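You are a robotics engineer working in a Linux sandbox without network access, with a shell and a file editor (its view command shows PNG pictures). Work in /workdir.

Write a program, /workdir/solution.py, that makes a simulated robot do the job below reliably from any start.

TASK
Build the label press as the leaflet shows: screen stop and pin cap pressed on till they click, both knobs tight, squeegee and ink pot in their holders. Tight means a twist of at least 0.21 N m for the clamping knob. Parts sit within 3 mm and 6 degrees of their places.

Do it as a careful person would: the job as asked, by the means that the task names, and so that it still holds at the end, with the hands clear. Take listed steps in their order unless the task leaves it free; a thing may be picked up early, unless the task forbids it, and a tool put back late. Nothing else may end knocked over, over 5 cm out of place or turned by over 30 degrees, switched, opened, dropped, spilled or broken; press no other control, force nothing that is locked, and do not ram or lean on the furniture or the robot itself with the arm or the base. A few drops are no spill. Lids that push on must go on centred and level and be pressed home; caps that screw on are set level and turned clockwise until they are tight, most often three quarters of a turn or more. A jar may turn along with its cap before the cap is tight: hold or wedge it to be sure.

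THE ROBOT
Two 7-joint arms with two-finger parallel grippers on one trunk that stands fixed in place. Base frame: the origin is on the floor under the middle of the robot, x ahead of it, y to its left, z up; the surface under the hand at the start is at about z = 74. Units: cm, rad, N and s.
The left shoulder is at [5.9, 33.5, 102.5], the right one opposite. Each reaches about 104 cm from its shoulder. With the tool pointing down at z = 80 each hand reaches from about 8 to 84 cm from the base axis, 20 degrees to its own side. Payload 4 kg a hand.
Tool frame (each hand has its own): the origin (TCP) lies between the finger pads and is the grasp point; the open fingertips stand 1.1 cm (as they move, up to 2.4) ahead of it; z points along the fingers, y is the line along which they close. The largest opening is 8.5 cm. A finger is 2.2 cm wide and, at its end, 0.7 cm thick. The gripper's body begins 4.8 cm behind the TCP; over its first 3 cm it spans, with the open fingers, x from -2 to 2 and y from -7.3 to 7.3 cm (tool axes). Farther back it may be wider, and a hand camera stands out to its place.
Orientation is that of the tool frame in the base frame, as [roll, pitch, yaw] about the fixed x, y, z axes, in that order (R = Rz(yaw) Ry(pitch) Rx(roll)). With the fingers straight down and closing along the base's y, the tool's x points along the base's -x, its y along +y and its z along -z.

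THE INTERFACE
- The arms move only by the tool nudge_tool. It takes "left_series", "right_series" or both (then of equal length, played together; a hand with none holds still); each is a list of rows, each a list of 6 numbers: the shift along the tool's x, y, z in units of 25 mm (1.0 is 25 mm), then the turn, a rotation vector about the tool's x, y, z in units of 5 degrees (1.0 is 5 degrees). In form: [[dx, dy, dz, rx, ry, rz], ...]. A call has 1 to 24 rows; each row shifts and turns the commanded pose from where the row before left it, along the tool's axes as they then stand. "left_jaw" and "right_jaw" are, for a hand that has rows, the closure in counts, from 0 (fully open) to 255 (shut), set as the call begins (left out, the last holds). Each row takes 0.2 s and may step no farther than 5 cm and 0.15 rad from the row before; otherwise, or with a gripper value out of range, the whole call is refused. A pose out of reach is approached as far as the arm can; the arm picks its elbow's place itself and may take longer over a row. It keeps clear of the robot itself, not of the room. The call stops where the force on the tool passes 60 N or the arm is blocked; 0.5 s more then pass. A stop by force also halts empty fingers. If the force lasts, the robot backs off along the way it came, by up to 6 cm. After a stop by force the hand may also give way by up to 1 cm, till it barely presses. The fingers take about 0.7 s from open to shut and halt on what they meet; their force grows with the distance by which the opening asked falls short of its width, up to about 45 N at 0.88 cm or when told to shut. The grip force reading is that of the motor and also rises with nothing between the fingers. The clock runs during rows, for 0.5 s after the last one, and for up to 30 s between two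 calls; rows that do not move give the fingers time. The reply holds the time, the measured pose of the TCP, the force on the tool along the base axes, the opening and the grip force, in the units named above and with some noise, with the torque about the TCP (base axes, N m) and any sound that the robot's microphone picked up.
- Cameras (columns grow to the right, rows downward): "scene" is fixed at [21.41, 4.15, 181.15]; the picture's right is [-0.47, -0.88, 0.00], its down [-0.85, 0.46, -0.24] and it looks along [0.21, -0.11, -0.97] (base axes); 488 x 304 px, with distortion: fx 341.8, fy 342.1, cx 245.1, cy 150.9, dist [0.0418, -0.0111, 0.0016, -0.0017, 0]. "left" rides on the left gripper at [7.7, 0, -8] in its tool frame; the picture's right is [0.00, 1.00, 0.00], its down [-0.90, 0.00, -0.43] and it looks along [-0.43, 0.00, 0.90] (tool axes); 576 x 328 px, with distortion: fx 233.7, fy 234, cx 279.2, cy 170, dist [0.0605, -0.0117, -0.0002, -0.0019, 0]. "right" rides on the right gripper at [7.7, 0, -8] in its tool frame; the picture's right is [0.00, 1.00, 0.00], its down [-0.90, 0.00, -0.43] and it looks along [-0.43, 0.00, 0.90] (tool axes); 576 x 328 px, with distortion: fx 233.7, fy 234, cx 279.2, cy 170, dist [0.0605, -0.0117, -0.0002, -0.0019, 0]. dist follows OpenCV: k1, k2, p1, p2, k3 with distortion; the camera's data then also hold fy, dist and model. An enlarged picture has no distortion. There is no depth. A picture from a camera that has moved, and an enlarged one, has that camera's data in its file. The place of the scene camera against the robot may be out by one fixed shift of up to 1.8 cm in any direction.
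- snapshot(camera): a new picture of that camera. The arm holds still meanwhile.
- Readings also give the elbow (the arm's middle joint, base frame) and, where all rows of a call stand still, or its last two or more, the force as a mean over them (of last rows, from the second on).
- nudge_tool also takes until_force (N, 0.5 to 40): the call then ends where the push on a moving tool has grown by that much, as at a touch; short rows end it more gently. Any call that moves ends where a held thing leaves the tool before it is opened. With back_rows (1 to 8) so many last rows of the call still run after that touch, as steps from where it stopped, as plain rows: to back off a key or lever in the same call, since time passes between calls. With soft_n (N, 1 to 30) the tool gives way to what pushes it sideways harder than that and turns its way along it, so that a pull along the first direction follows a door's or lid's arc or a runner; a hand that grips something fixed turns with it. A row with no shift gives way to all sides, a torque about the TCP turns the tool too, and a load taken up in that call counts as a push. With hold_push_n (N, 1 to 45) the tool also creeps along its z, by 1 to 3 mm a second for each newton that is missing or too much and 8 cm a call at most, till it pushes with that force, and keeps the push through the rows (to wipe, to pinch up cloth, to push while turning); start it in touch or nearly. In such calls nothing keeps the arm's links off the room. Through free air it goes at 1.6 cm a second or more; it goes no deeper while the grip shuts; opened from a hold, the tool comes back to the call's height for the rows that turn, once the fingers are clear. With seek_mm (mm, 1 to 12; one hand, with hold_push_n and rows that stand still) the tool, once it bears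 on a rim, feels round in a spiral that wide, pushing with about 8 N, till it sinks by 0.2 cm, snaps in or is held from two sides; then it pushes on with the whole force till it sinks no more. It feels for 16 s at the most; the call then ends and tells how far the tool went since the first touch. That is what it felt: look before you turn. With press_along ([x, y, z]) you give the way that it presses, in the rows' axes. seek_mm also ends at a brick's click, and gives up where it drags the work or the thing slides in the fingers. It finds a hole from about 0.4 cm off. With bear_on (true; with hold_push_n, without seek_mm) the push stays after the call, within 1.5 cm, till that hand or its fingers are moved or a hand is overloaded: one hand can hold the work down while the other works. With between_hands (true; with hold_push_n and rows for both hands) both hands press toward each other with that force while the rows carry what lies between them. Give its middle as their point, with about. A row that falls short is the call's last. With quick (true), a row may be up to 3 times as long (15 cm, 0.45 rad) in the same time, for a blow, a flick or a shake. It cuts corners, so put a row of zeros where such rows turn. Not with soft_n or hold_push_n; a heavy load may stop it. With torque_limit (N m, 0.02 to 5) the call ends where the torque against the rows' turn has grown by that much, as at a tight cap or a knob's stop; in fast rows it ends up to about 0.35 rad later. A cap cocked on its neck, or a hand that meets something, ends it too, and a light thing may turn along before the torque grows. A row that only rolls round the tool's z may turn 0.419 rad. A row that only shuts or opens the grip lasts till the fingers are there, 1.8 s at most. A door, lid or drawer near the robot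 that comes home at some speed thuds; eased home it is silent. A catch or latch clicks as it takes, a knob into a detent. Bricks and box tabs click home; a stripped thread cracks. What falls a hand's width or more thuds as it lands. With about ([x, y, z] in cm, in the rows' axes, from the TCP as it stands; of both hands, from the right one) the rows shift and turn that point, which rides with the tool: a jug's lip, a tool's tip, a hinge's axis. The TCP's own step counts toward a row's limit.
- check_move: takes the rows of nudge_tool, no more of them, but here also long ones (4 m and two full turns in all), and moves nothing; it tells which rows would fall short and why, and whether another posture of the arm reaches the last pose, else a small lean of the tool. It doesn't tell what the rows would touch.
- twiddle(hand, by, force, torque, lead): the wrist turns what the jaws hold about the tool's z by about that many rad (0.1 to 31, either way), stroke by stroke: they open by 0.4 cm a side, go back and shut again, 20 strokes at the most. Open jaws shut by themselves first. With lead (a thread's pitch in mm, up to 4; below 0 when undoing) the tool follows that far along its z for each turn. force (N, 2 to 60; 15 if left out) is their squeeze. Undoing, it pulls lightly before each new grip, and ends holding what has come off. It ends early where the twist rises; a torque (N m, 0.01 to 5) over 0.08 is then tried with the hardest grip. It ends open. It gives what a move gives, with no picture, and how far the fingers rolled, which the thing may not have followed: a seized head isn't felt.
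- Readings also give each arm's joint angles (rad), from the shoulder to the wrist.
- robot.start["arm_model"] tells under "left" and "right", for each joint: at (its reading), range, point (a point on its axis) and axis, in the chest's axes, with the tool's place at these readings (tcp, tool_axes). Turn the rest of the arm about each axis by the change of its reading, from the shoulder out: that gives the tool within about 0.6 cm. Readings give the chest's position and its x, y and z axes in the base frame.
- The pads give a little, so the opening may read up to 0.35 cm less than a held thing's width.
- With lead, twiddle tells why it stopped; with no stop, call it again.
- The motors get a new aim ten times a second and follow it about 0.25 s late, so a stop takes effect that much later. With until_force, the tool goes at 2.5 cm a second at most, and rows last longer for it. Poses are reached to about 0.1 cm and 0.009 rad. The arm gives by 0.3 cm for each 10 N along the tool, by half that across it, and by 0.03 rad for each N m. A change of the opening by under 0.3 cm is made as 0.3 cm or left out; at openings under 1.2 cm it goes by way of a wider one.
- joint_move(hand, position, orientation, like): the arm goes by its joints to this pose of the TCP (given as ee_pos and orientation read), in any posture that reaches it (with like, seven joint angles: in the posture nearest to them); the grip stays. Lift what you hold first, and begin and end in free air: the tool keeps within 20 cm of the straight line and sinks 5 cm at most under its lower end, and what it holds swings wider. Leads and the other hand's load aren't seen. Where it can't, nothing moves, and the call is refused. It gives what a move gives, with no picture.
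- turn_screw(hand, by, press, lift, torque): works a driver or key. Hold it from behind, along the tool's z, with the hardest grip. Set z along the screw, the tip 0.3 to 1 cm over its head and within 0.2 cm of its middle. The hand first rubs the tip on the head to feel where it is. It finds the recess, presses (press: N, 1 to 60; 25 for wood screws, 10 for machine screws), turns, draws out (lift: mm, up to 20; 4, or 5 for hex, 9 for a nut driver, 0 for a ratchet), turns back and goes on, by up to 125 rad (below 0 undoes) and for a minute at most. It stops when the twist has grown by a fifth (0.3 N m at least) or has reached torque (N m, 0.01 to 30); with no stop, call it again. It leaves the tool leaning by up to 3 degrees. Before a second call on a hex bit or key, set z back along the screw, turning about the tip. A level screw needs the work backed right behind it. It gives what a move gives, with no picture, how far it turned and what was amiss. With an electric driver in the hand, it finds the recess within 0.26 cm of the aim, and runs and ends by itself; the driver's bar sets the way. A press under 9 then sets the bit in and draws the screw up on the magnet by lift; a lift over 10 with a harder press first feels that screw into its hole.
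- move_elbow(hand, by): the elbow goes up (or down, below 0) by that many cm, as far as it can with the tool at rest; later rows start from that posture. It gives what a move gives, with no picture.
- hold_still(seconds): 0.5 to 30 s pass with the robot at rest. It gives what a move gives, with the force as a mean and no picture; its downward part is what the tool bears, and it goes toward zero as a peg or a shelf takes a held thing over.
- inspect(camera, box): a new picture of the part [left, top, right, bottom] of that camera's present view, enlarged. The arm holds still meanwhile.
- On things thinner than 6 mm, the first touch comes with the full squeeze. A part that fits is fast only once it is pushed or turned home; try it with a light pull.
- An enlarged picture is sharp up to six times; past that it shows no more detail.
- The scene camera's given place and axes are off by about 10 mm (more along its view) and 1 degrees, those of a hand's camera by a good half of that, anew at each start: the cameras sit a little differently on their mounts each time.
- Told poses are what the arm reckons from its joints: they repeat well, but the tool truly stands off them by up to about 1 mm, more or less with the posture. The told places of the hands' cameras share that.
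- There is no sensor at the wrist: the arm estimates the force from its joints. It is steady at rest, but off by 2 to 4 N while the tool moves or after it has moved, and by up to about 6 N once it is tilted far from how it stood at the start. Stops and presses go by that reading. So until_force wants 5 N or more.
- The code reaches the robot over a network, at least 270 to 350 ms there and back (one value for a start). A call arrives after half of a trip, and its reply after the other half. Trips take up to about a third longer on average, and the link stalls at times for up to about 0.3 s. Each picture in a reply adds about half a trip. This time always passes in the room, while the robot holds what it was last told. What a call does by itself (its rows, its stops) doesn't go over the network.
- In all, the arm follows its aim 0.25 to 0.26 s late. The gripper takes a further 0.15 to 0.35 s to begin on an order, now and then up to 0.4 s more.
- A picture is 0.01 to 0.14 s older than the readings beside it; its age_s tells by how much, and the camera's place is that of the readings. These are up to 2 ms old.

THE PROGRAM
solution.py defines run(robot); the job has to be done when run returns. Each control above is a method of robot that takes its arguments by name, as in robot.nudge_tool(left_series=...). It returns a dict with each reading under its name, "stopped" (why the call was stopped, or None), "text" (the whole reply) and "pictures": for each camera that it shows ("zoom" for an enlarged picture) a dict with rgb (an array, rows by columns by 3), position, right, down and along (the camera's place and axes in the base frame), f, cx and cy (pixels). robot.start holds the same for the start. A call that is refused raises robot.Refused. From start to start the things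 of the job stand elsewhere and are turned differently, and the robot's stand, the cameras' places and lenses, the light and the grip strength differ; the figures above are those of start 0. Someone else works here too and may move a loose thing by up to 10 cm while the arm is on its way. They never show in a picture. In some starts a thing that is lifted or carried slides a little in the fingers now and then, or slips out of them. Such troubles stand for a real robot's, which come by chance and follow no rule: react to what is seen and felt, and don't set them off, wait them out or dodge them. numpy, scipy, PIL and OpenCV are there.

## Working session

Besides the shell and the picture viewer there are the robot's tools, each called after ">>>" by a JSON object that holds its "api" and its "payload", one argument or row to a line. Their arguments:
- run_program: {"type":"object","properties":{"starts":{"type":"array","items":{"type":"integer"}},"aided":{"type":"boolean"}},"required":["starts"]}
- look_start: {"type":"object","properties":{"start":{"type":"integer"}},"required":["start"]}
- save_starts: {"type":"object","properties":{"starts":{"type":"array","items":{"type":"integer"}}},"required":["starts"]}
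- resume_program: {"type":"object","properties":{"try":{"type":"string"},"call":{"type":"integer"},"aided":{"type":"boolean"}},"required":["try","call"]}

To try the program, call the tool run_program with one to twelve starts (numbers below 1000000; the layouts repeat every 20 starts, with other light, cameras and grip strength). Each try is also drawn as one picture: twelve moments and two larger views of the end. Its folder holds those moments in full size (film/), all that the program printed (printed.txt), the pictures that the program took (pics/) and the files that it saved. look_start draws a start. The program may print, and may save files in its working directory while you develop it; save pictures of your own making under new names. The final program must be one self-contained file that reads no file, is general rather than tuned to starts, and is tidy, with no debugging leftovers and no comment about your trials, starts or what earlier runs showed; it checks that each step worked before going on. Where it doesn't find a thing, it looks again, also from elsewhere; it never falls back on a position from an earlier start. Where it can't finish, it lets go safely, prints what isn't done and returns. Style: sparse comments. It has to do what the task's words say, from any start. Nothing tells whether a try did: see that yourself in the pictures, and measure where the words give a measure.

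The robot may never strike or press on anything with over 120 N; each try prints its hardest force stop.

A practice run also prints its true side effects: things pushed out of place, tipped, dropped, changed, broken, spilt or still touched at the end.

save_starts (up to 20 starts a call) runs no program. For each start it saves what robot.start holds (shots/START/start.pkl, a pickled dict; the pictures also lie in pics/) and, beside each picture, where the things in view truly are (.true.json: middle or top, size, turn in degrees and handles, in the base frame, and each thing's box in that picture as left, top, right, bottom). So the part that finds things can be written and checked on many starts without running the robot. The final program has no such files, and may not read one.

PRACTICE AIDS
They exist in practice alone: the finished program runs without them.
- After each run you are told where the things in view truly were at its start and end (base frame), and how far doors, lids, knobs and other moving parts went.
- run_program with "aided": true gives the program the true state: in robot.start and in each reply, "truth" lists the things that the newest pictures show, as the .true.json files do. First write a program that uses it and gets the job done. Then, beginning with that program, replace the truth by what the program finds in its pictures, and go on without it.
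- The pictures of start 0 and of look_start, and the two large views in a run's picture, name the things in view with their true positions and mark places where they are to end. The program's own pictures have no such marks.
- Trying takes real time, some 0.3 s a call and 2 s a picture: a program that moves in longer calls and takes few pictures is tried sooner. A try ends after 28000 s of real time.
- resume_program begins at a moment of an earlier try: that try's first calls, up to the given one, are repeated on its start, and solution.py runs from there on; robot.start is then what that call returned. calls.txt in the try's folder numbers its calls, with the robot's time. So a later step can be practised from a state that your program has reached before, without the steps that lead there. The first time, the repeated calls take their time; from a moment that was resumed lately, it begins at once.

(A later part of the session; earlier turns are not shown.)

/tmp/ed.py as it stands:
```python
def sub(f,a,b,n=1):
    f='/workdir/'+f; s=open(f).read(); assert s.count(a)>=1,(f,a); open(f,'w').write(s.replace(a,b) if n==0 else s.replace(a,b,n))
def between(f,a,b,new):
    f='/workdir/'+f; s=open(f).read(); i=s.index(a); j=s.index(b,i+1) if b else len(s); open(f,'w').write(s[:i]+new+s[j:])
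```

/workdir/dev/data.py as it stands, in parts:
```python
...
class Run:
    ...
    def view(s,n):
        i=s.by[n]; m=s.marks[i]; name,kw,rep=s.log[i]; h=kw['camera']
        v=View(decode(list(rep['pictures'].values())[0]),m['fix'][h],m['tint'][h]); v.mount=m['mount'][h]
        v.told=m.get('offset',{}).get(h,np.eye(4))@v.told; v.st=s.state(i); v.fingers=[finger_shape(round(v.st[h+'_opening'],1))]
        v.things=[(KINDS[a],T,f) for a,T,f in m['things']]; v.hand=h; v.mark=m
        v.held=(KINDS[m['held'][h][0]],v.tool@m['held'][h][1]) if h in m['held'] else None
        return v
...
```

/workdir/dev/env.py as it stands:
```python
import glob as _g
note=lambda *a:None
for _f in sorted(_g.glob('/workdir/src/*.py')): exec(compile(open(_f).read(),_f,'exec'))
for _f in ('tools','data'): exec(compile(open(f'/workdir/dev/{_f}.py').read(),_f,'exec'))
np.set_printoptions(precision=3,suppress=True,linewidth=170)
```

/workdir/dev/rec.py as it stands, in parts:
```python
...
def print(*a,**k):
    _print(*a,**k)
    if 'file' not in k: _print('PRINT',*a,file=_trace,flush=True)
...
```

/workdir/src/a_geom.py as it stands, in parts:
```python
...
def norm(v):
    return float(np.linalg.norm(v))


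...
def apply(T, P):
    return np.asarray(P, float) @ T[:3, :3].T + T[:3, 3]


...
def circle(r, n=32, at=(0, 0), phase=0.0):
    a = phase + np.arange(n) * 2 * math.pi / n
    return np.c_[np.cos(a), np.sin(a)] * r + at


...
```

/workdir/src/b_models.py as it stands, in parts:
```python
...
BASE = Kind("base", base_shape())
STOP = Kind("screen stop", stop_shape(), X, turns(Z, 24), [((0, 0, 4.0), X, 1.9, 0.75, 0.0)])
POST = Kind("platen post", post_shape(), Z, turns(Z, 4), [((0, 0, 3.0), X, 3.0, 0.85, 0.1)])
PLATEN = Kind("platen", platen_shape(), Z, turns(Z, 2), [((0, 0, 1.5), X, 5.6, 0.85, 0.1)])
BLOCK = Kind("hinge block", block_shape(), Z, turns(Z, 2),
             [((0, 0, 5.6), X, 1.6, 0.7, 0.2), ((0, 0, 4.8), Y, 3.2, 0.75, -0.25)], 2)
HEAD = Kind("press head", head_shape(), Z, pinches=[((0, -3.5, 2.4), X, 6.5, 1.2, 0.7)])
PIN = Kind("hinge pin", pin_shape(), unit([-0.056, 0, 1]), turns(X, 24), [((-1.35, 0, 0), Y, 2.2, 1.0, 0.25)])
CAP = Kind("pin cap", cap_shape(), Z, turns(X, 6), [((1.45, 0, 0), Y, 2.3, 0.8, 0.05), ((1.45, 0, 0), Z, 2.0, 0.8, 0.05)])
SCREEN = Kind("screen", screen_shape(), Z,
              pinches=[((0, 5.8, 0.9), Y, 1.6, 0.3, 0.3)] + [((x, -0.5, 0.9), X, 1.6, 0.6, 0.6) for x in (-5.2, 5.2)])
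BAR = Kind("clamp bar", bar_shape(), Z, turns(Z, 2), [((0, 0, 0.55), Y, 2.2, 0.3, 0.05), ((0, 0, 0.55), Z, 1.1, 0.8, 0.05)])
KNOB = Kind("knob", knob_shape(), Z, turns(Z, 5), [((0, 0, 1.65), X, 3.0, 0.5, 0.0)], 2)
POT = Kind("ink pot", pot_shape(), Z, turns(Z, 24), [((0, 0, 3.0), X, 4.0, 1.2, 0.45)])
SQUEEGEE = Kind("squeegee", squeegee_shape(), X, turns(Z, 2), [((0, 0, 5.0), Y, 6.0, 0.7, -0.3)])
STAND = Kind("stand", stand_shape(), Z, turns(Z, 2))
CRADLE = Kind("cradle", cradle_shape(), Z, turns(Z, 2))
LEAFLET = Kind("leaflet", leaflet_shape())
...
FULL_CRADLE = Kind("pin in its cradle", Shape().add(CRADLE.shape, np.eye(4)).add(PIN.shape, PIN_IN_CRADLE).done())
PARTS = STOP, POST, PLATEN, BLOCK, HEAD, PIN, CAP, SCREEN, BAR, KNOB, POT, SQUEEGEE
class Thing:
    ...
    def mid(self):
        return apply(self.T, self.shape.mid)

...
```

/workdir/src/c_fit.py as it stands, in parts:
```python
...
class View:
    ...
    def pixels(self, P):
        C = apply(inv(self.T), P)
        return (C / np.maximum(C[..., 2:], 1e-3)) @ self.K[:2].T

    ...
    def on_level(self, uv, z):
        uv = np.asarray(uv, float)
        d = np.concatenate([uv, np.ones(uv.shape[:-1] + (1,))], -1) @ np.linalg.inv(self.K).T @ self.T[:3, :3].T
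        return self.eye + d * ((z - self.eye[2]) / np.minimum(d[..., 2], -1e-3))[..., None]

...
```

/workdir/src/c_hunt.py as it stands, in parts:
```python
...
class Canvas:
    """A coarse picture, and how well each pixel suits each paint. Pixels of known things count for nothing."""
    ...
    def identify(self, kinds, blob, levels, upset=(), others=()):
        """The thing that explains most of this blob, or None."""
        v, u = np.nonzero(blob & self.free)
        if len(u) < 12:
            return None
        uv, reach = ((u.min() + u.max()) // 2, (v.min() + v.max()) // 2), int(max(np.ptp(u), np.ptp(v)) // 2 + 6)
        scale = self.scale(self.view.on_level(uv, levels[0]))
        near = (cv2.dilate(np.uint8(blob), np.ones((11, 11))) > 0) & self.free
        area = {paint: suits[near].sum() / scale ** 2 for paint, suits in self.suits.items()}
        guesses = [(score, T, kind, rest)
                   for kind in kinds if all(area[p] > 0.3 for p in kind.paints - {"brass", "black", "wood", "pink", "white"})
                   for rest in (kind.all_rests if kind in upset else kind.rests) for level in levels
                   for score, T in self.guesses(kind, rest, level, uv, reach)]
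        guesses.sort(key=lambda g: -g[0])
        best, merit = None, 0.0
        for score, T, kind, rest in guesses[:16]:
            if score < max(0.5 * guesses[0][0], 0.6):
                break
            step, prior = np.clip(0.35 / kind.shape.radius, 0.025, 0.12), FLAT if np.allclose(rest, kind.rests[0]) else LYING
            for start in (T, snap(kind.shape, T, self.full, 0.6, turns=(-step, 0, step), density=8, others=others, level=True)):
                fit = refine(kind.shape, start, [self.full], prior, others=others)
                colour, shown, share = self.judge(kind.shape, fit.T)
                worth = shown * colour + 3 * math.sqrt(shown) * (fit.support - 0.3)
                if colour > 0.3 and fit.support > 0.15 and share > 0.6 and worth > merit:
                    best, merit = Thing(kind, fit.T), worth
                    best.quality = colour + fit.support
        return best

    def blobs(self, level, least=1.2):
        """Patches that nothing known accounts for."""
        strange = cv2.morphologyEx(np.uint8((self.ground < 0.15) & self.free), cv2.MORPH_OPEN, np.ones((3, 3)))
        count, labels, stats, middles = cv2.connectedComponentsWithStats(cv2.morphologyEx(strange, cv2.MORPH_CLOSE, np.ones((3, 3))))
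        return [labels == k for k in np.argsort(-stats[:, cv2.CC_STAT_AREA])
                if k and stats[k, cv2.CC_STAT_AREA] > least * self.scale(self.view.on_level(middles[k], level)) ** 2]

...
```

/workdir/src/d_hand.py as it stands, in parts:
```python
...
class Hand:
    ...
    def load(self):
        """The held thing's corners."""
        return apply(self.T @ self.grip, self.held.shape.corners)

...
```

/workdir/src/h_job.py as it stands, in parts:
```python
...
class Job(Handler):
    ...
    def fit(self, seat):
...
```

```bash
cd /workdir; cat > dev/truth.py <<'E'
import json
NAMES={'press base':BASE,'platen post':POST,'label platen':PLATEN,'hinge block':BLOCK,'press head':HEAD,'hinge pin':PIN,'printing screen':SCREEN,'clamp bar':BAR,'squeegee':SQUEEGEE,'white ink pot':POT,'pin cap':CAP,'screen stop':STOP,'clamping knob':KNOB,'leaflet':LEAFLET}
def layout(k):
    out={}
    for f in glob.glob(f'/workdir/shots/{k%20}/pics/*.true.json'):
        for t in json.load(open(f))['things']:
            out[t['name'],tuple(t['centre'])]=t
    return [(NAMES.get(n,n),np.array(c),t) for (n,c),t in out.items()]
E
cat > dev/t_id2.py <<'E'
exec(open('dev/env.py').read()); exec(open('dev/truth.py').read())
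from multiprocessing import Pool
ONLY=[NAMES[n] for n in NAMES if any(a in n for a in sys.argv[2].split(','))] if len(sys.argv)>2 else None
def one(d):
    R=Run(d); k=int(d.split('start')[1]); L=layout(k); out=[]
    ns=[]
    for l in R.trace:
        if l.startswith('plan'): break
        p=l.split()
        if l.startswith('tune left'): ns=[]
        if len(p)>2 and p[2]=='insp': ns.append(int(p[1]))
    for n in ns:
        if n not in R.by: continue
        v=R.view(n); c=v.on_level((v.w/2,v.h/2),75.5)
        kind,at,t=min(L,key=lambda x:norm((x[1]-c)[:2]))
        if norm((at-c)[:2])>4 or kind in(BASE,LEAFLET) or (ONLY and kind not in ONLY): continue
        if any(norm(apply(T,kk.shape.mid)-at)<1.5 for kk,T,f in v.things): continue
        bodies=[(kk.shape,T) for kk,T,f in v.things]; lv=v.mark['level']
        cv=Canvas(v,at,7,bodies,v.mark['top'])
        r=kind.shape.radius+0.5
        area=np.zeros(cv.free.shape,np.uint8); cv2.fillConvexPoly(area,cv2.convexHull(np.int32(cv.view.pixels(at+np.c_[circle(r,16),np.zeros(16)]))),1); area=area>0
        patch=np.any([b&area for b in cv.blobs(lv,0.8)]+[area&False],0)
        rows=[]
        global note
        note=lambda *a: rows.append(a[1:]) if a[0]=='cand' else None
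        th=cv.identify([*PARTS,STAND,CRADLE,FULL_CRADLE],patch,[lv],PARTS if 'U' in sys.argv[1] else (),[b for b in bodies if norm(apply(b[1],b[0].mid)-at)<10+b[0].radius])
        want=FULL_CRADLE if kind is PIN else kind
        good=[x for x in rows if x[0]==want.name and norm((x[1]-at)[:2])<0.7 and abs(x[1][2]-at[2])<0.35+0.5*(kind is PIN)]
        bad=[x for x in rows if not any(x is g for g in good) and (x[0]!=want.name or abs(x[1][2]-at[2])>0.35+0.5*(kind is PIN))]
        g=max(good,key=lambda x:x[2],default=None); b=max(bad,key=lambda x:x[2],default=None)
        ok=th is not None and th.kind is want and norm((th.mid-at)[:2])<0.7 and abs(th.mid[2]-at[2])<0.35+0.5*(kind is PIN)
        out.append((d,n,want.name,ok,th and th.name,g and g[2:],b and (b[0],*b[2:])))
    return out
if __name__=='__main__':
    ds=[os.path.basename(d) for d in sorted(glob.glob('runs/*_start*')) if os.path.exists(d+'/marks.pkl') and os.path.exists(d+'/trace.txt') and int(d[5:8])>=8 and 'tune left' in open(d+'/trace.txt').read()] if (os:=__import__('os')) else 0
    res=sum(Pool(2).map(one,ds,1),[]); pickle.dump(res,open('/tmp/id2.pkl','wb'))
    f=lambda t: t and ' '.join(x if isinstance(x,str) else '%.2f'%x for x in t)
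    for r in res:
        if not r[3] or (r[6] and r[5] and r[6][1]>0.8*r[5][0]): print(r[0],r[1],r[2],r[3],'->',r[4],'| good',f(r[5]),'| rival',f(r[6]))
    print(sum(r[3] for r in res),'of',len(res))
    for name in sorted({r[2] for r in res}):
        G=np.array([r[5] for r in res if r[2]==name and r[5]])
        if len(G): print('%-18s n%3d colour %s support %s share %s'%(name,len(G),*[np.percentile(G[:,i],[0,10,50]).round(2) for i in(1,2,3)]))
E
python3 - <<'E'
exec(open('/tmp/ed.py').read())
sub('src/c_hunt.py','''                if colour > 0.3 and fit.support''','''                note("cand", kind.name, apply(fit.T, kind.shape.mid), worth, colour, fit.support, share) if __name__ != "<run_path>" else None  #dev
                if colour > 0.3 and fit.support''')
E
time OMP_NUM_THREADS=1 python3 dev/t_id2.py N
```

```text
008_start25 88 ink pot True -> ink pot | good 15.00 0.71 0.50 1.00 | rival platen post 12.57 0.88 0.24 1.00
008_start30 88 pin in its cradle True -> pin in its cradle | good 35.77 0.79 0.37 1.00 | rival cradle 29.90 0.75 0.43 1.00
008_start30 90 platen post False -> screen stop | good 8.83 0.84 0.14 1.00 | rival screen stop 5.03 0.67 0.13 1.00
008_start31 94 pin in its cradle True -> pin in its cradle | good 40.07 0.85 0.38 1.00 | rival cradle 33.76 0.87 0.34 1.00
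008_start31 98 ink pot True -> ink pot | good 11.33 0.47 0.45 1.00 | rival platen post 10.84 0.76 0.13 1.00
009_start40 80 pin in its cradle False -> None | good None | rival screen 68.18 0.35 0.01 0.60
009_start40 82 hinge block False -> None | good None | rival press head 24.07 0.49 0.02 0.74
009_start40 83 ink pot False -> None | good None | rival platen post 0.33 0.12 0.17 1.00
009_start40 84 hinge block False -> None | good None | rival screen 17.36 0.24 0.04 0.36
009_start40 86 screen stop False -> None | good None | rival screen 40.74 0.29 0.01 0.27
009_start40 92 platen False -> None | good None | rival screen 90.70 0.42 0.03 1.00
009_start40 93 platen False -> None | good None | rival press head 33.07 0.80 0.01 0.70
009_start40 95 platen post False -> None | good None | rival press head 10.60 0.28 0.02 0.83
009_start40 149 pin in its cradle False -> hinge pin | good 12.64 0.29 0.27 1.00 | rival hinge pin 11.70 0.51 0.45 1.00
009_start40 150 ink pot True -> ink pot | good 11.29 0.44 0.41 1.00 | rival platen post 9.06 0.60 0.11 1.00
009_start40 156 pin in its cradle False -> press head | good None | rival screen 20.68 0.50 0.05 0.33
009_start40 157 pin in its cradle False -> None | good None | rival screen 22.27 0.31 0.18 0.35
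009_start40 163 pin in its cradle False -> press head | good None | rival screen 37.66 0.36 0.17 0.20
009_start40 164 pin in its cradle False -> platen post | good None | rival press head 3.56 0.11 0.34 0.54
009_start40 170 squeegee False -> None | good None | rival press head 18.34 0.49 0.02 0.81
009_start40 178 pin in its cradle False -> None | good None | rival press head 0.23 0.22 0.02 0.34
009_start42 83 pin in its cradle True -> pin in its cradle | good 40.06 0.88 0.35 1.00 | rival cradle 35.06 0.87 0.46 1.00
009_start42 85 ink pot False -> platen post | good 12.17 0.48 0.45 1.00 | rival platen post 12.81 0.78 0.20 1.00
020_start100 97 pin in its cradle True -> pin in its cradle | good 38.33 0.87 0.24 1.00 | rival cradle 32.29 0.88 0.23 1.00
020_start101 107 pin in its cradle True -> pin in its cradle | good 40.91 0.86 0.41 1.00 | rival cradle 35.27 0.84 0.49 1.00
020_start101 119 ink pot True -> ink pot | good 17.90 0.77 0.45 1.00 | rival platen post 14.67 0.93 0.16 1.00
020_start101 121 knob True -> knob | good 5.75 0.56 0.38 0.93 | rival screen stop 4.84 0.85 0.24 0.48
020_start102 97 ink pot False -> platen post | good 12.11 0.46 0.48 1.00 | rival platen post 12.12 0.76 0.17 1.00
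020_start103 95 pin in its cradle True -> pin in its cradle | good 36.59 0.82 0.29 1.00 | rival cradle 29.78 0.82 0.22 1.00
020_start103 116 platen post False -> None | good None | rival stand 5.72 0.79 0.14 0.43
020_start105 108 pin in its cradle True -> pin in its cradle | good 33.63 0.77 0.32 1.00 | rival cradle 27.48 0.70 0.41 1.00
020_start105 110 ink pot True -> ink pot | good 12.98 0.60 0.50 1.00 | rival platen post 10.40 0.76 0.24 1.00
020_start106 96 pin in its cradle True -> pin in its cradle | good 37.46 0.80 0.42 1.00 | rival cradle 31.43 0.76 0.43 1.00
020_start106 105 ink pot True -> ink pot | good 12.45 0.51 0.44 1.00 | rival platen post 11.21 0.80 0.11 1.00
020_start107 96 pin in its cradle False -> cradle | good 36.35 0.88 0.18 1.00 | rival cradle 37.10 0.89 0.49 1.00
020_start107 97 ink pot False -> platen post | good 10.66 0.41 0.44 1.00 | rival platen post 12.06 0.74 0.17 1.00
020_start109 98 ink pot False -> platen post | good 9.13 0.38 0.56 1.00 | rival platen post 9.24 0.79 0.24 1.00
020_start109 143 platen post False -> None | good None | rival None
020_start110 101 pin in its cradle True -> pin in its cradle | good 36.25 0.81 0.38 1.00 | rival cradle 29.07 0.71 0.42 1.00
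020_start111 97 pin in its cradle True -> pin in its cradle | good 40.03 0.86 0.37 1.00 | rival cradle 32.27 0.86 0.30 1.00
020_start111 100 ink pot False -> platen post | good 10.60 0.45 0.44 1.00 | rival platen post 11.20 0.76 0.16 1.00
242 of 266
clamp bar          n 18 colour [0.64 0.73 0.79] support [0.4  0.43 0.58] share [1. 1. 1.]
hinge block        n 36 colour [0.36 0.72 0.82] support [0.27 0.36 0.42] share [0.55 1.   1.  ]
ink pot            n 17 colour [0.38 0.42 0.6 ] support [0.41 0.44 0.48] share [1. 1. 1.]
knob               n 36 colour [0.46 0.56 0.63] support [0.21 0.32 0.43] share [0.9 1.  1. ]
pin cap            n 18 colour [0.47 0.5  0.59] support [0.29 0.39 0.51] share [1. 1. 1.]
pin in its cradle  n 18 colour [0.29 0.77 0.85] support [0.18 0.26 0.38] share [1. 1. 1.]
platen             n 18 colour [0.51 0.86 0.91] support [0.55 0.59 0.77] share [0.99 0.99 1.  ]
platen post        n 17 colour [0.46 0.52 0.71] support [0.14 0.2  0.26] share [0.84 1.   1.  ]
press head         n 18 colour [0.41 0.67 0.74] support [0.29 0.33 0.44] share [1. 1. 1.]
screen             n 18 colour [0.56 0.6  0.74] support [0.53 0.56 0.72] share [1. 1. 1.]
screen stop        n 18 colour [0.6  0.62 0.71] support [0.36 0.43 0.54] share [1. 1. 1.]
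squeegee           n 18 colour [0.45 0.56 0.78] support [0.19 0.27 0.52] share [0.94 1.   1.  ]
real	1m0.391s
user	1m55.535s
sys	0m0.466s
```

```bash
cd /workdir && ls && wc -l src/*.py && cat build.sh res.sh && cat src/a_geom.py src/b_models.py
```

```text
__pycache__
build.sh
dev
mont.py
pics
res.sh
runs
seg.sh
shots
solution.py
src
start0
tr.sh
view
   192 src/a_geom.py
   198 src/b_models.py
   243 src/c_fit.py
   241 src/c_hunt.py
   371 src/d_hand.py
   140 src/e_plan.py
   281 src/f_scene.py
   143 src/g_move.py
   446 src/h_job.py
  2255 total
#!/bin/bash
# build.sh dev [extra files] | final
cd /workdir
if [ "$1" = final ]; then cat src/*.py | grep -v '#dev$' > solution.py
else shift; cat src/*.py "$@" dev/rec.py > solution.py; fi
python3 -m py_compile solution.py && wc -l solution.py
#!/bin/bash
# res.sh [extra files]: resumes from whichever saved state fits robot.start
cd /workdir; echo "RESUME=True" > /tmp/resume.py; ./build.sh dev /tmp/resume.py "$@"
"""Builds the label press with two arms and their hand cameras. Units: cm, rad, N."""
import copy
import functools
import itertools
import math

import cv2
import numpy as np
from scipy.spatial import ConvexHull, cKDTree
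from scipy.spatial.transform import Rotation

X, Y, Z = np.eye(3)
DOWN = np.diag([-1.0, 1.0, -1.0])
TABLE = 74.0
rad = math.radians


# ---------------------------------------------------------------- geometry

def rot(v):
    return cv2.Rodrigues(np.array(v, float))[0]


def rotvec(R):
    return Rotation.from_matrix(R).as_rotvec()


def unit(v):
    v = np.asarray(v, float)
    return v / np.maximum(np.linalg.norm(v, axis=-1, keepdims=True), 1e-12)


def norm(v):
    return float(np.linalg.norm(v))


def wrap(a):
    return (a + math.pi) % (2 * math.pi) - math.pi


def frame(p=(0, 0, 0), R=None):
    T = np.eye(4)
    T[:3, 3] = p
    if R is not None:
        T[:3, :3] = R
    return T


def spin(v):
    return frame(R=rot(v))


def inv(T):
    return frame(-T[:3, :3].T @ T[:3, 3], T[:3, :3].T)


def apply(T, P):
    return np.asarray(P, float) @ T[:3, :3].T + T[:3, 3]


def shifted(T, d):
    return frame(T[:3, 3] + d, T[:3, :3])


def nudged(T, d):
    """T shifted by d[:3] and turned by d[3:] about its own origin, in the outer axes."""
    return frame(T[:3, 3] + d[:3], rot(d[3:]) @ T[:3, :3])


def gap(A, B):
    """The six numbers that nudge A onto B."""
    return np.r_[B[:3, 3] - A[:3, 3], rotvec(B[:3, :3] @ A[:3, :3].T)]


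def heading(T):
    return math.atan2(T[1, 0], T[0, 0])


def upright(up):
    """A turn that brings this direction to the vertical."""
    axis = np.cross(up, Z)
    return rot((unit(axis) if norm(axis) > 1e-6 else X) * math.atan2(norm(axis), up[2]))


def circle(r, n=32, at=(0, 0), phase=0.0):
    a = phase + np.arange(n) * 2 * math.pi / n
    return np.c_[np.cos(a), np.sin(a)] * r + at


def oblong(w, d, r=0.0, at=(0, 0)):
    pts = []
    for k, (sx, sy) in enumerate(((1, 1), (-1, 1), (-1, -1), (1, -1))):
        for a in np.linspace(0, math.pi / 2, 6 if r else 1) + k * math.pi / 2:
            pts.append((sx * (w / 2 - r) + r * math.cos(a), sy * (d / 2 - r) + r * math.sin(a)))
    return np.array(pts) + at


def hull_planes(P):
    eq = ConvexHull(P).equations
    return eq[np.unique(eq.round(4), axis=0, return_index=True)[1]]


class Shape:
    """Convex solids, and points along the edges that a camera can see on them."""

    def __init__(self, pitch=0.25):
        self.pitch, self.solids, self.rows = pitch, [], []

    def edge(self, a, b, n1, n2, sharp, weight):
        n = max(1, round(norm(b - a) / self.pitch))
        w = weight * min(1.0, norm(b - a) / self.pitch + 0.2)
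        for s in (np.arange(n) + 0.5) / n:
            self.rows.append(np.r_[a + s * (b - a), unit(b - a), n1, n2, sharp, w])

    def prism(self, outline, z0, z1, T=np.eye(4), top=1.0, foot=1.0, side=1.0, solid=True, paint=None, taper=None):
        """The weights say how far each kind of edge is trusted; taper is the outline at the top."""
        upper = outline if taper is None else taper
        lo = apply(T, np.c_[outline, np.full(len(outline), z0)])
        hi = apply(T, np.c_[upper, np.full(len(outline), z1)])
        up = T[:3, 2]
        normals = unit(np.cross(np.roll(lo, -1, 0) - lo, hi - lo))
        for i, n in enumerate(normals):
            j = (i + 1) % len(lo)
            if top:
                self.edge(hi[i], hi[j], n, up, top > 0, abs(top))
            if foot:
                self.edge(lo[i], lo[j], n, -up, foot > 0, abs(foot))
            if side:
                self.edge(lo[i], hi[i], n, normals[i - 1], side > 0 and n @ normals[i - 1] < 0.85, abs(side))
        if solid:
            P = np.r_[lo, hi]
            self.solids.append((hull_planes(P), P, paint))
        return self

    def rim(self, outline, z, T=np.eye(4), face=1, weight=1.0):
        P = apply(T, np.c_[outline, np.full(len(outline), z)])
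        for a, b in zip(P, np.roll(P, -1, 0)):
            self.edge(a, b, face * T[:3, 2], face * T[:3, 2], True, weight)
        return self

    def add(self, other, T):
        for row in other.rows:
            self.rows.append(np.r_[apply(T, row[:3]), (row[3:12].reshape(3, 3) @ T[:3, :3].T).ravel(), row[12:]])
        self.solids += [(hull_planes(apply(T, P)), apply(T, P), paint) for _, P, paint in other.solids]
        return self

    def done(self):
        rows = np.array(self.rows).reshape(-1, 14)
        self.P, self.tangent, self.n1, self.n2 = (rows[:, k:k + 3] for k in (0, 3, 6, 9))
        self.sharp, self.weight = rows[:, 12] > 0, rows[:, 13]
        self.corners = np.vstack([s[1] for s in self.solids])
        self.low, self.high = self.corners.min(0), self.corners.max(0)
        self.mid = (self.low + self.high) / 2
        self.radius = float(np.linalg.norm(self.corners - self.mid, axis=1).max())
        return self

    def distance(self, P, limit):
        """How near the points P come to the shape, up to limit; below 0 if they are in it."""
        P = P[((P > self.low - limit) & (P < self.high + limit)).all(1)]
        for planes, corners, _ in self.solids if len(P) else ():
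            Q = P[((P > corners.min(0) - max(limit, 0)) & (P < corners.max(0) + max(limit, 0))).all(1)]
            if len(Q):
                limit = min(limit, (Q @ planes[:, :3].T + planes[:, 3]).max(1).min())
        return limit

    def facing(self, eye):
        d = unit(eye - self.P)
        a, b = (d * self.n1).sum(1), (d * self.n2).sum(1)
        return np.flatnonzero(np.where(self.sharp, np.maximum(a, b) > 0.08, (a > 0) != (b > 0)))

    def outward(self, k, eye, ways):
        """For edge points on the outline, 1 where the way leads out of the shape and -1 where into it; else 0."""
        d = eye - self.P[k]
        outline = ((d * self.n1[k]).sum(1) > 0) != ((d * self.n2[k]).sum(1) > 0)
        return np.sign((ways * (self.n1[k] + self.n2[k])).sum(1)) * outline

    def hides(self, P, eye, margin=-0.04):
        """Which of the points P this shape hides from the eye."""
        hidden = np.zeros(len(P), bool)
        ray = eye - P
        length2 = (ray * ray).sum(1)
        for planes, corners, _ in self.solids:
            mid = corners.mean(0)
            t = np.clip(((mid - P) * ray).sum(1) / length2, 0, 1)
            reach = np.linalg.norm(corners - mid, axis=1).max() + max(margin, 0)
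            near = np.flatnonzero(~hidden & (np.linalg.norm(P + t[:, None] * ray - mid, axis=1) < reach))
            if len(near):
                a = P[near] @ planes[:, :3].T + planes[:, 3] - margin
                b = ray[near] @ planes[:, :3].T
                t = -a / np.where(np.abs(b) < 1e-9, 1e-9, b)
                hidden[near] = np.where(b < 0, t, 0).max(1, initial=0) < np.where(b < 0, 1, t).min(1, initial=1)
        return hidden


# ---------------------------------------------------------------- the parts
# Each part's frame has the axes that the base has once the part is fitted: x to the right, y to the back.

ALONG_X = frame(R=np.c_[Y, Z, X])
PLATE = 0.8
HINGE_Y, HINGE_Z = 10.5, 6.6


def base_shape():
    s = Shape(0.3).prism(oblong(22.96, 26.56, 1.2), 0, 0.75, foot=0, side=0, paint="teal")
    sockets = [(oblong(3.82, 3.82, 0.45, (0, -3.2)), oblong(3.08, 3.08, 0, (0, -3.2)), 2.55),
               (oblong(2.46, 6.68, 0.35, (-9.3, -5)), oblong(1.88, 6.12, 0, (-9.3, -5)), 3.75),
               (circle(1.01, 24, (0, -10.7)), circle(0.62, 24, (0, -10.7)), 2.36),
               (circle(2.28, 32, (8.9, -5)), circle(1.99, 32, (8.9, -5)), 1.94)]
    sockets += [(oblong(2.25, 3.84, 0.35, (x, HINGE_Y)), oblong(1.68, 3.28, 0, (x, HINGE_Y)), 2.55) for x in (-5.35, 5.35)]
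    for outer, inner, z in sockets:
        s.prism(outer, 0.75, z - 0.12, foot=0.3, top=0, side=0.5, paint="teal")
        s.rim(outer, z - 0.04, weight=0.5).rim(inner, z - 0.12)
    s.prism(oblong(5.96, 7.38, 0, (0, 8.59)), 0.75, 5.26, foot=0.3, paint="teal")
    s.prism(oblong(5.96, 0.38, 0, (0, 12.09)), 5.26, 6.62, foot=0.3, paint="teal")
    return s.prism(oblong(5.96, 0.28, 0, (0, 5.04)), 5.26, 5.6, foot=0, top=0.5, paint="teal").done()


def stop_shape():
    s = Shape(0.12).prism(circle(0.6, 24), 0.06, 1.6, top=0, foot=-1, side=0.6, paint="steel")
    s.prism(circle(0.95, 24), 1.6, 4.72, side=0.5, paint="steel")
    return s.prism(circle(0.95, 24), 4.72, 5.27, foot=0, top=-1.5, side=4, paint="black").done()


def post_shape():
    return Shape(0.15).prism(oblong(2.96, 2.96), 0, 3.98, foot=0.5, paint="steel").done()


def platen_shape():
    s = Shape(0.2).prism(oblong(5.6, 10.0, 0.8), 1.03, 1.98, paint="white")
    return s.prism(oblong(3.8, 3.8, 0.4), 0, 1.03, top=0, foot=0.5, side=0.5, paint="white").done()


def block_shape():
    arch = circle(1.6, 32, (0, 5.8))[:17]
    s = Shape(0.15).prism(np.r_[[[-1.6, 0], [1.6, 0]], arch], -0.8, 0.8, ALONG_X, paint="orange")
    for face in (1, -1):
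        s.rim(circle(0.46, 20, (0, 5.8)), face * 0.8, ALONG_X, face)
    return s.done()


def head_shape():
    s = Shape(0.2).prism(oblong(8.94, 5.18, 0, (0, -2.59)), 0, 0.8, foot=0.3, paint="metal")
    s.prism(circle(1.3, 32, (0, 1.3)), -4.47, 4.47, ALONG_X, paint="metal")
    for side in (1, -1):
        s.rim(circle(0.4, 24, (0, 1.3)), side * 4.47, ALONG_X, side)
        s.prism(circle(0.26, 12, (3 * side, -3.5)), 0.8, 3.33, foot=0, top=-2, side=3, paint="metal")
    return s.done()


def pin_shape():
    s = Shape(0.15).prism(circle(0.39, 24), 0, 13.3, ALONG_X, foot=0, top=0, paint="metal")
    s.prism(circle(0.39, 24), 13.3, 13.68, ALONG_X, foot=0, top=-1, side=0.5, paint="metal", taper=circle(0.3, 24))
    return s.prism(circle(1.14, 24), -1.9, 0, ALONG_X, side=2, paint="red").done()


def cap_shape():
    s = Shape(0.12).prism(circle(1.15, 6), 0.04, 2.16, ALONG_X, paint="red")
    s.rim(circle(0.42, 6), 0.12, ALONG_X, -1)
    return s.rim(circle(1.16, 6), 1.25, ALONG_X, weight=0.0).done()


def screen_shape():
    s = Shape(0.3).prism(oblong(11.96, 16.54, 1.62, (0, -1.7)), 0, 1.4, foot=0.3, solid=False)
    s.rim(oblong(8.8, 13.4, 0, (0, -1.7)), 1.4)
    for w, d, at in ((1.56, 13.4, (5.2, -1.7)), (1.56, 13.4, (-5.2, -1.7)), (10.8, 1.56, (0, 5.8)), (10.8, 1.56, (0, -9.2))):
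        s.prism(oblong(w, d, 0, at), 0, 1.38, top=0, foot=0, side=0, paint="metal")
    s.prism(oblong(8.8, 13.4, 0, (0, -1.7)), 0.02, 0.08, top=0, foot=0, side=0, paint="pink")
    s.prism(oblong(9, 3.43, 0, (0, 8.285)), 0, 0.4, foot=0, side=0, paint="metal")
    for x in (3, -3):
        s.rim(circle(0.375, 20, (x, 8.6)), 0.4, weight=2)
    return s.done()


def bar_shape():
    s = Shape(0.15).prism(oblong(9, 2.2), 0, 1.1, foot=0.7, paint="blue")
    for x in (3, -3):
        s.rim(circle(0.37, 20, (x, 0)), 1.1).rim(circle(0.37, 20, (x, 0)), 0, face=-1)
    return s.done()


def knob_shape():
    lobes = circle(1, 40) * (1.39 + 0.108 * np.cos(np.arange(40) * math.pi / 4))[:, None]
    s = Shape(0.15).prism(lobes, 1.07, 2.15, top=-1, paint="black")
    s.prism(lobes, 2.15, 2.3, taper=0.87 * lobes, foot=0, top=0.5, side=0, paint="black")
    s.prism(0.6 * lobes, 0.72, 1.07, taper=lobes, foot=0, top=0, side=0, paint="black")
    return s.prism(circle(0.68, 20), 0, 0.72, top=0, paint="brass").done()


def pot_shape():
    s = Shape(0.2).prism(circle(1.9), 0, 2.67, top=0, foot=0.5, paint="white")
    return s.prism(circle(1.99), 2.67, 3.96, foot=0.2, paint="white").done()


def squeegee_shape():
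    s = Shape(0.15).prism(oblong(5.98, 4.6, 0.3, (0, 4.1)), -0.75, 0.75, ALONG_X, top=-0.5, foot=-0.5, side=-0.5, paint="wood")
    s.prism(oblong(5.4, 4.0, 0, (0, 4.1)), -0.9, 0.9, ALONG_X, top=0, foot=0, side=0, paint="wood")
    return s.prism(oblong(0.6, 6.0), 0, 1.8, paint="green").done()


def stand_shape():
    s = Shape(0.15).prism(oblong(3.2, 5.6, 0.8), 0, 0.4, foot=0.3, paint="white")
    s.prism(circle(1.04, 24), 0.4, 1.9, top=0, foot=0.3, paint="white")
    return s.rim(circle(1.04, 24), 2.02).rim(circle(0.64, 24), 1.9).done()


def cradle_shape():
    s = Shape(0.2).prism(oblong(11.0, 3.4, 0.8), 0, 0.4, foot=0.3, paint="white")
    for x in (-3.6, 3.6):
        s.prism(oblong(0.8, 1.6, 0, (x, 0)), 0.4, 2.7, top=0, foot=0, side=0.3, paint="white")
    return s.done()


def leaflet_shape():
    board = frame(R=rot(-X * rad(28)))
    s = Shape(0.8).prism(oblong(42, 0.3, 0, (0, 0.15)), 0, 29.7, board, paint="white")
    return s.prism(np.array([[0, 0], [19.3, 0], [11, 20]]), -21.4, 21.4, ALONG_X, top=0, foot=0, side=0).done()


def turns(axis, n):
    return [spin(axis * 2 * math.pi * k / n) for k in range(n)]


class Kind:
    """A sort of thing: its shape, the side that is up as it comes, the turns that leave it alike, where to grip it."""

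    def __init__(self, name, shape, up=Z, alike=(np.eye(4),), pinches=(), count=1):
        self.name, self.shape, self.alike, self.pinches, self.count = name, shape, np.array(alike), pinches, count
        self.paints = {paint for _, _, paint in shape.solids if paint}
        self.rests = [self.rest(up)]

    def rest(self, up):
        """The pose when it lies on the level z = 0 with its middle over the origin."""
        R = upright(np.array(up, float))
        return frame([*-(R @ self.shape.mid)[:2], -(self.shape.corners @ R[2]).min()], R)

    def period(self, rest):
        up = rest[2, :3]
        return 2 * math.pi / sum(norm(S[:3, :3] @ up - up) < 0.02 for S in self.alike)

    def all_rests(self):
        """Every way that it can lie, the usual one first."""
        hulls = [ConvexHull(P) for _, P, _ in self.shape.solids]
        centre = np.average([h.points.mean(0) for h in hulls], 0, [h.volume for h in hulls])
        planes, ups = hull_planes(self.shape.corners), [self.rests[0][2, :3]]
        depth = -(planes[:, :3] @ centre + planes[:, 3])
        for k in depth.argsort():
            n = planes[k, :3]
            stable = (planes[:, :3] @ (centre + n * depth[k]) + planes[:, 3]).max() < 1e-3
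            if stable and (self.alike[:, :3, :3] @ -n @ np.array(ups).T).max() < math.cos(rad(20)):
                ups.append(-n)
        return [self.rest(up) for up in ups]


# A pinch: its middle, the line along which the fingers close, its width, the most and least that the tips pass the middle.
BASE = Kind("base", base_shape())
STOP = Kind("screen stop", stop_shape(), X, turns(Z, 24), [((0, 0, 4.0), X, 1.9, 0.75, 0.0)])
POST = Kind("platen post", post_shape(), Z, turns(Z, 4), [((0, 0, 3.0), X, 3.0, 0.85, 0.1)])
PLATEN = Kind("platen", platen_shape(), Z, turns(Z, 2), [((0, 0, 1.5), X, 5.6, 0.85, 0.1)])
BLOCK = Kind("hinge block", block_shape(), Z, turns(Z, 2),
             [((0, 0, 5.6), X, 1.6, 0.7, 0.2), ((0, 0, 4.8), Y, 3.2, 0.75, -0.25)], 2)
HEAD = Kind("press head", head_shape(), Z, pinches=[((0, -3.5, 2.4), X, 6.5, 1.2, 0.7)])
PIN = Kind("hinge pin", pin_shape(), unit([-0.056, 0, 1]), turns(X, 24), [((-1.35, 0, 0), Y, 2.2, 1.0, 0.25)])
CAP = Kind("pin cap", cap_shape(), Z, turns(X, 6), [((1.45, 0, 0), Y, 2.3, 0.8, 0.05), ((1.45, 0, 0), Z, 2.0, 0.8, 0.05)])
SCREEN = Kind("screen", screen_shape(), Z,
              pinches=[((0, 5.8, 0.9), Y, 1.6, 0.3, 0.3)] + [((x, -0.5, 0.9), X, 1.6, 0.6, 0.6) for x in (-5.2, 5.2)])
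BAR = Kind("clamp bar", bar_shape(), Z, turns(Z, 2), [((0, 0, 0.55), Y, 2.2, 0.3, 0.05), ((0, 0, 0.55), Z, 1.1, 0.8, 0.05)])
KNOB = Kind("knob", knob_shape(), Z, turns(Z, 5), [((0, 0, 1.65), X, 3.0, 0.5, 0.0)], 2)
POT = Kind("ink pot", pot_shape(), Z, turns(Z, 24), [((0, 0, 3.0), X, 4.0, 1.2, 0.45)])
SQUEEGEE = Kind("squeegee", squeegee_shape(), X, turns(Z, 2), [((0, 0, 5.0), Y, 6.0, 0.7, -0.3)])
STAND = Kind("stand", stand_shape(), Z, turns(Z, 2))
CRADLE = Kind("cradle", cradle_shape(), Z, turns(Z, 2))
LEAFLET = Kind("leaflet", leaflet_shape())
PIN_IN_CRADLE = frame([-5.15, 0, 2.4])
FULL_CRADLE = Kind("pin in its cradle", Shape().add(CRADLE.shape, np.eye(4)).add(PIN.shape, PIN_IN_CRADLE).done())
PARTS = STOP, POST, PLATEN, BLOCK, HEAD, PIN, CAP, SCREEN, BAR, KNOB, POT, SQUEEGEE


class Thing:
    def __init__(self, kind, T):
        self.kind, self.name, self.shape, self.T = kind, kind.name, kind.shape, T
        self.fitted, self.cradled, self.quality = False, False, 0.0

    @property
    def mid(self):
        return apply(self.T, self.shape.mid)

    @property
    def corners(self):
        return apply(self.T, self.shape.corners)
```

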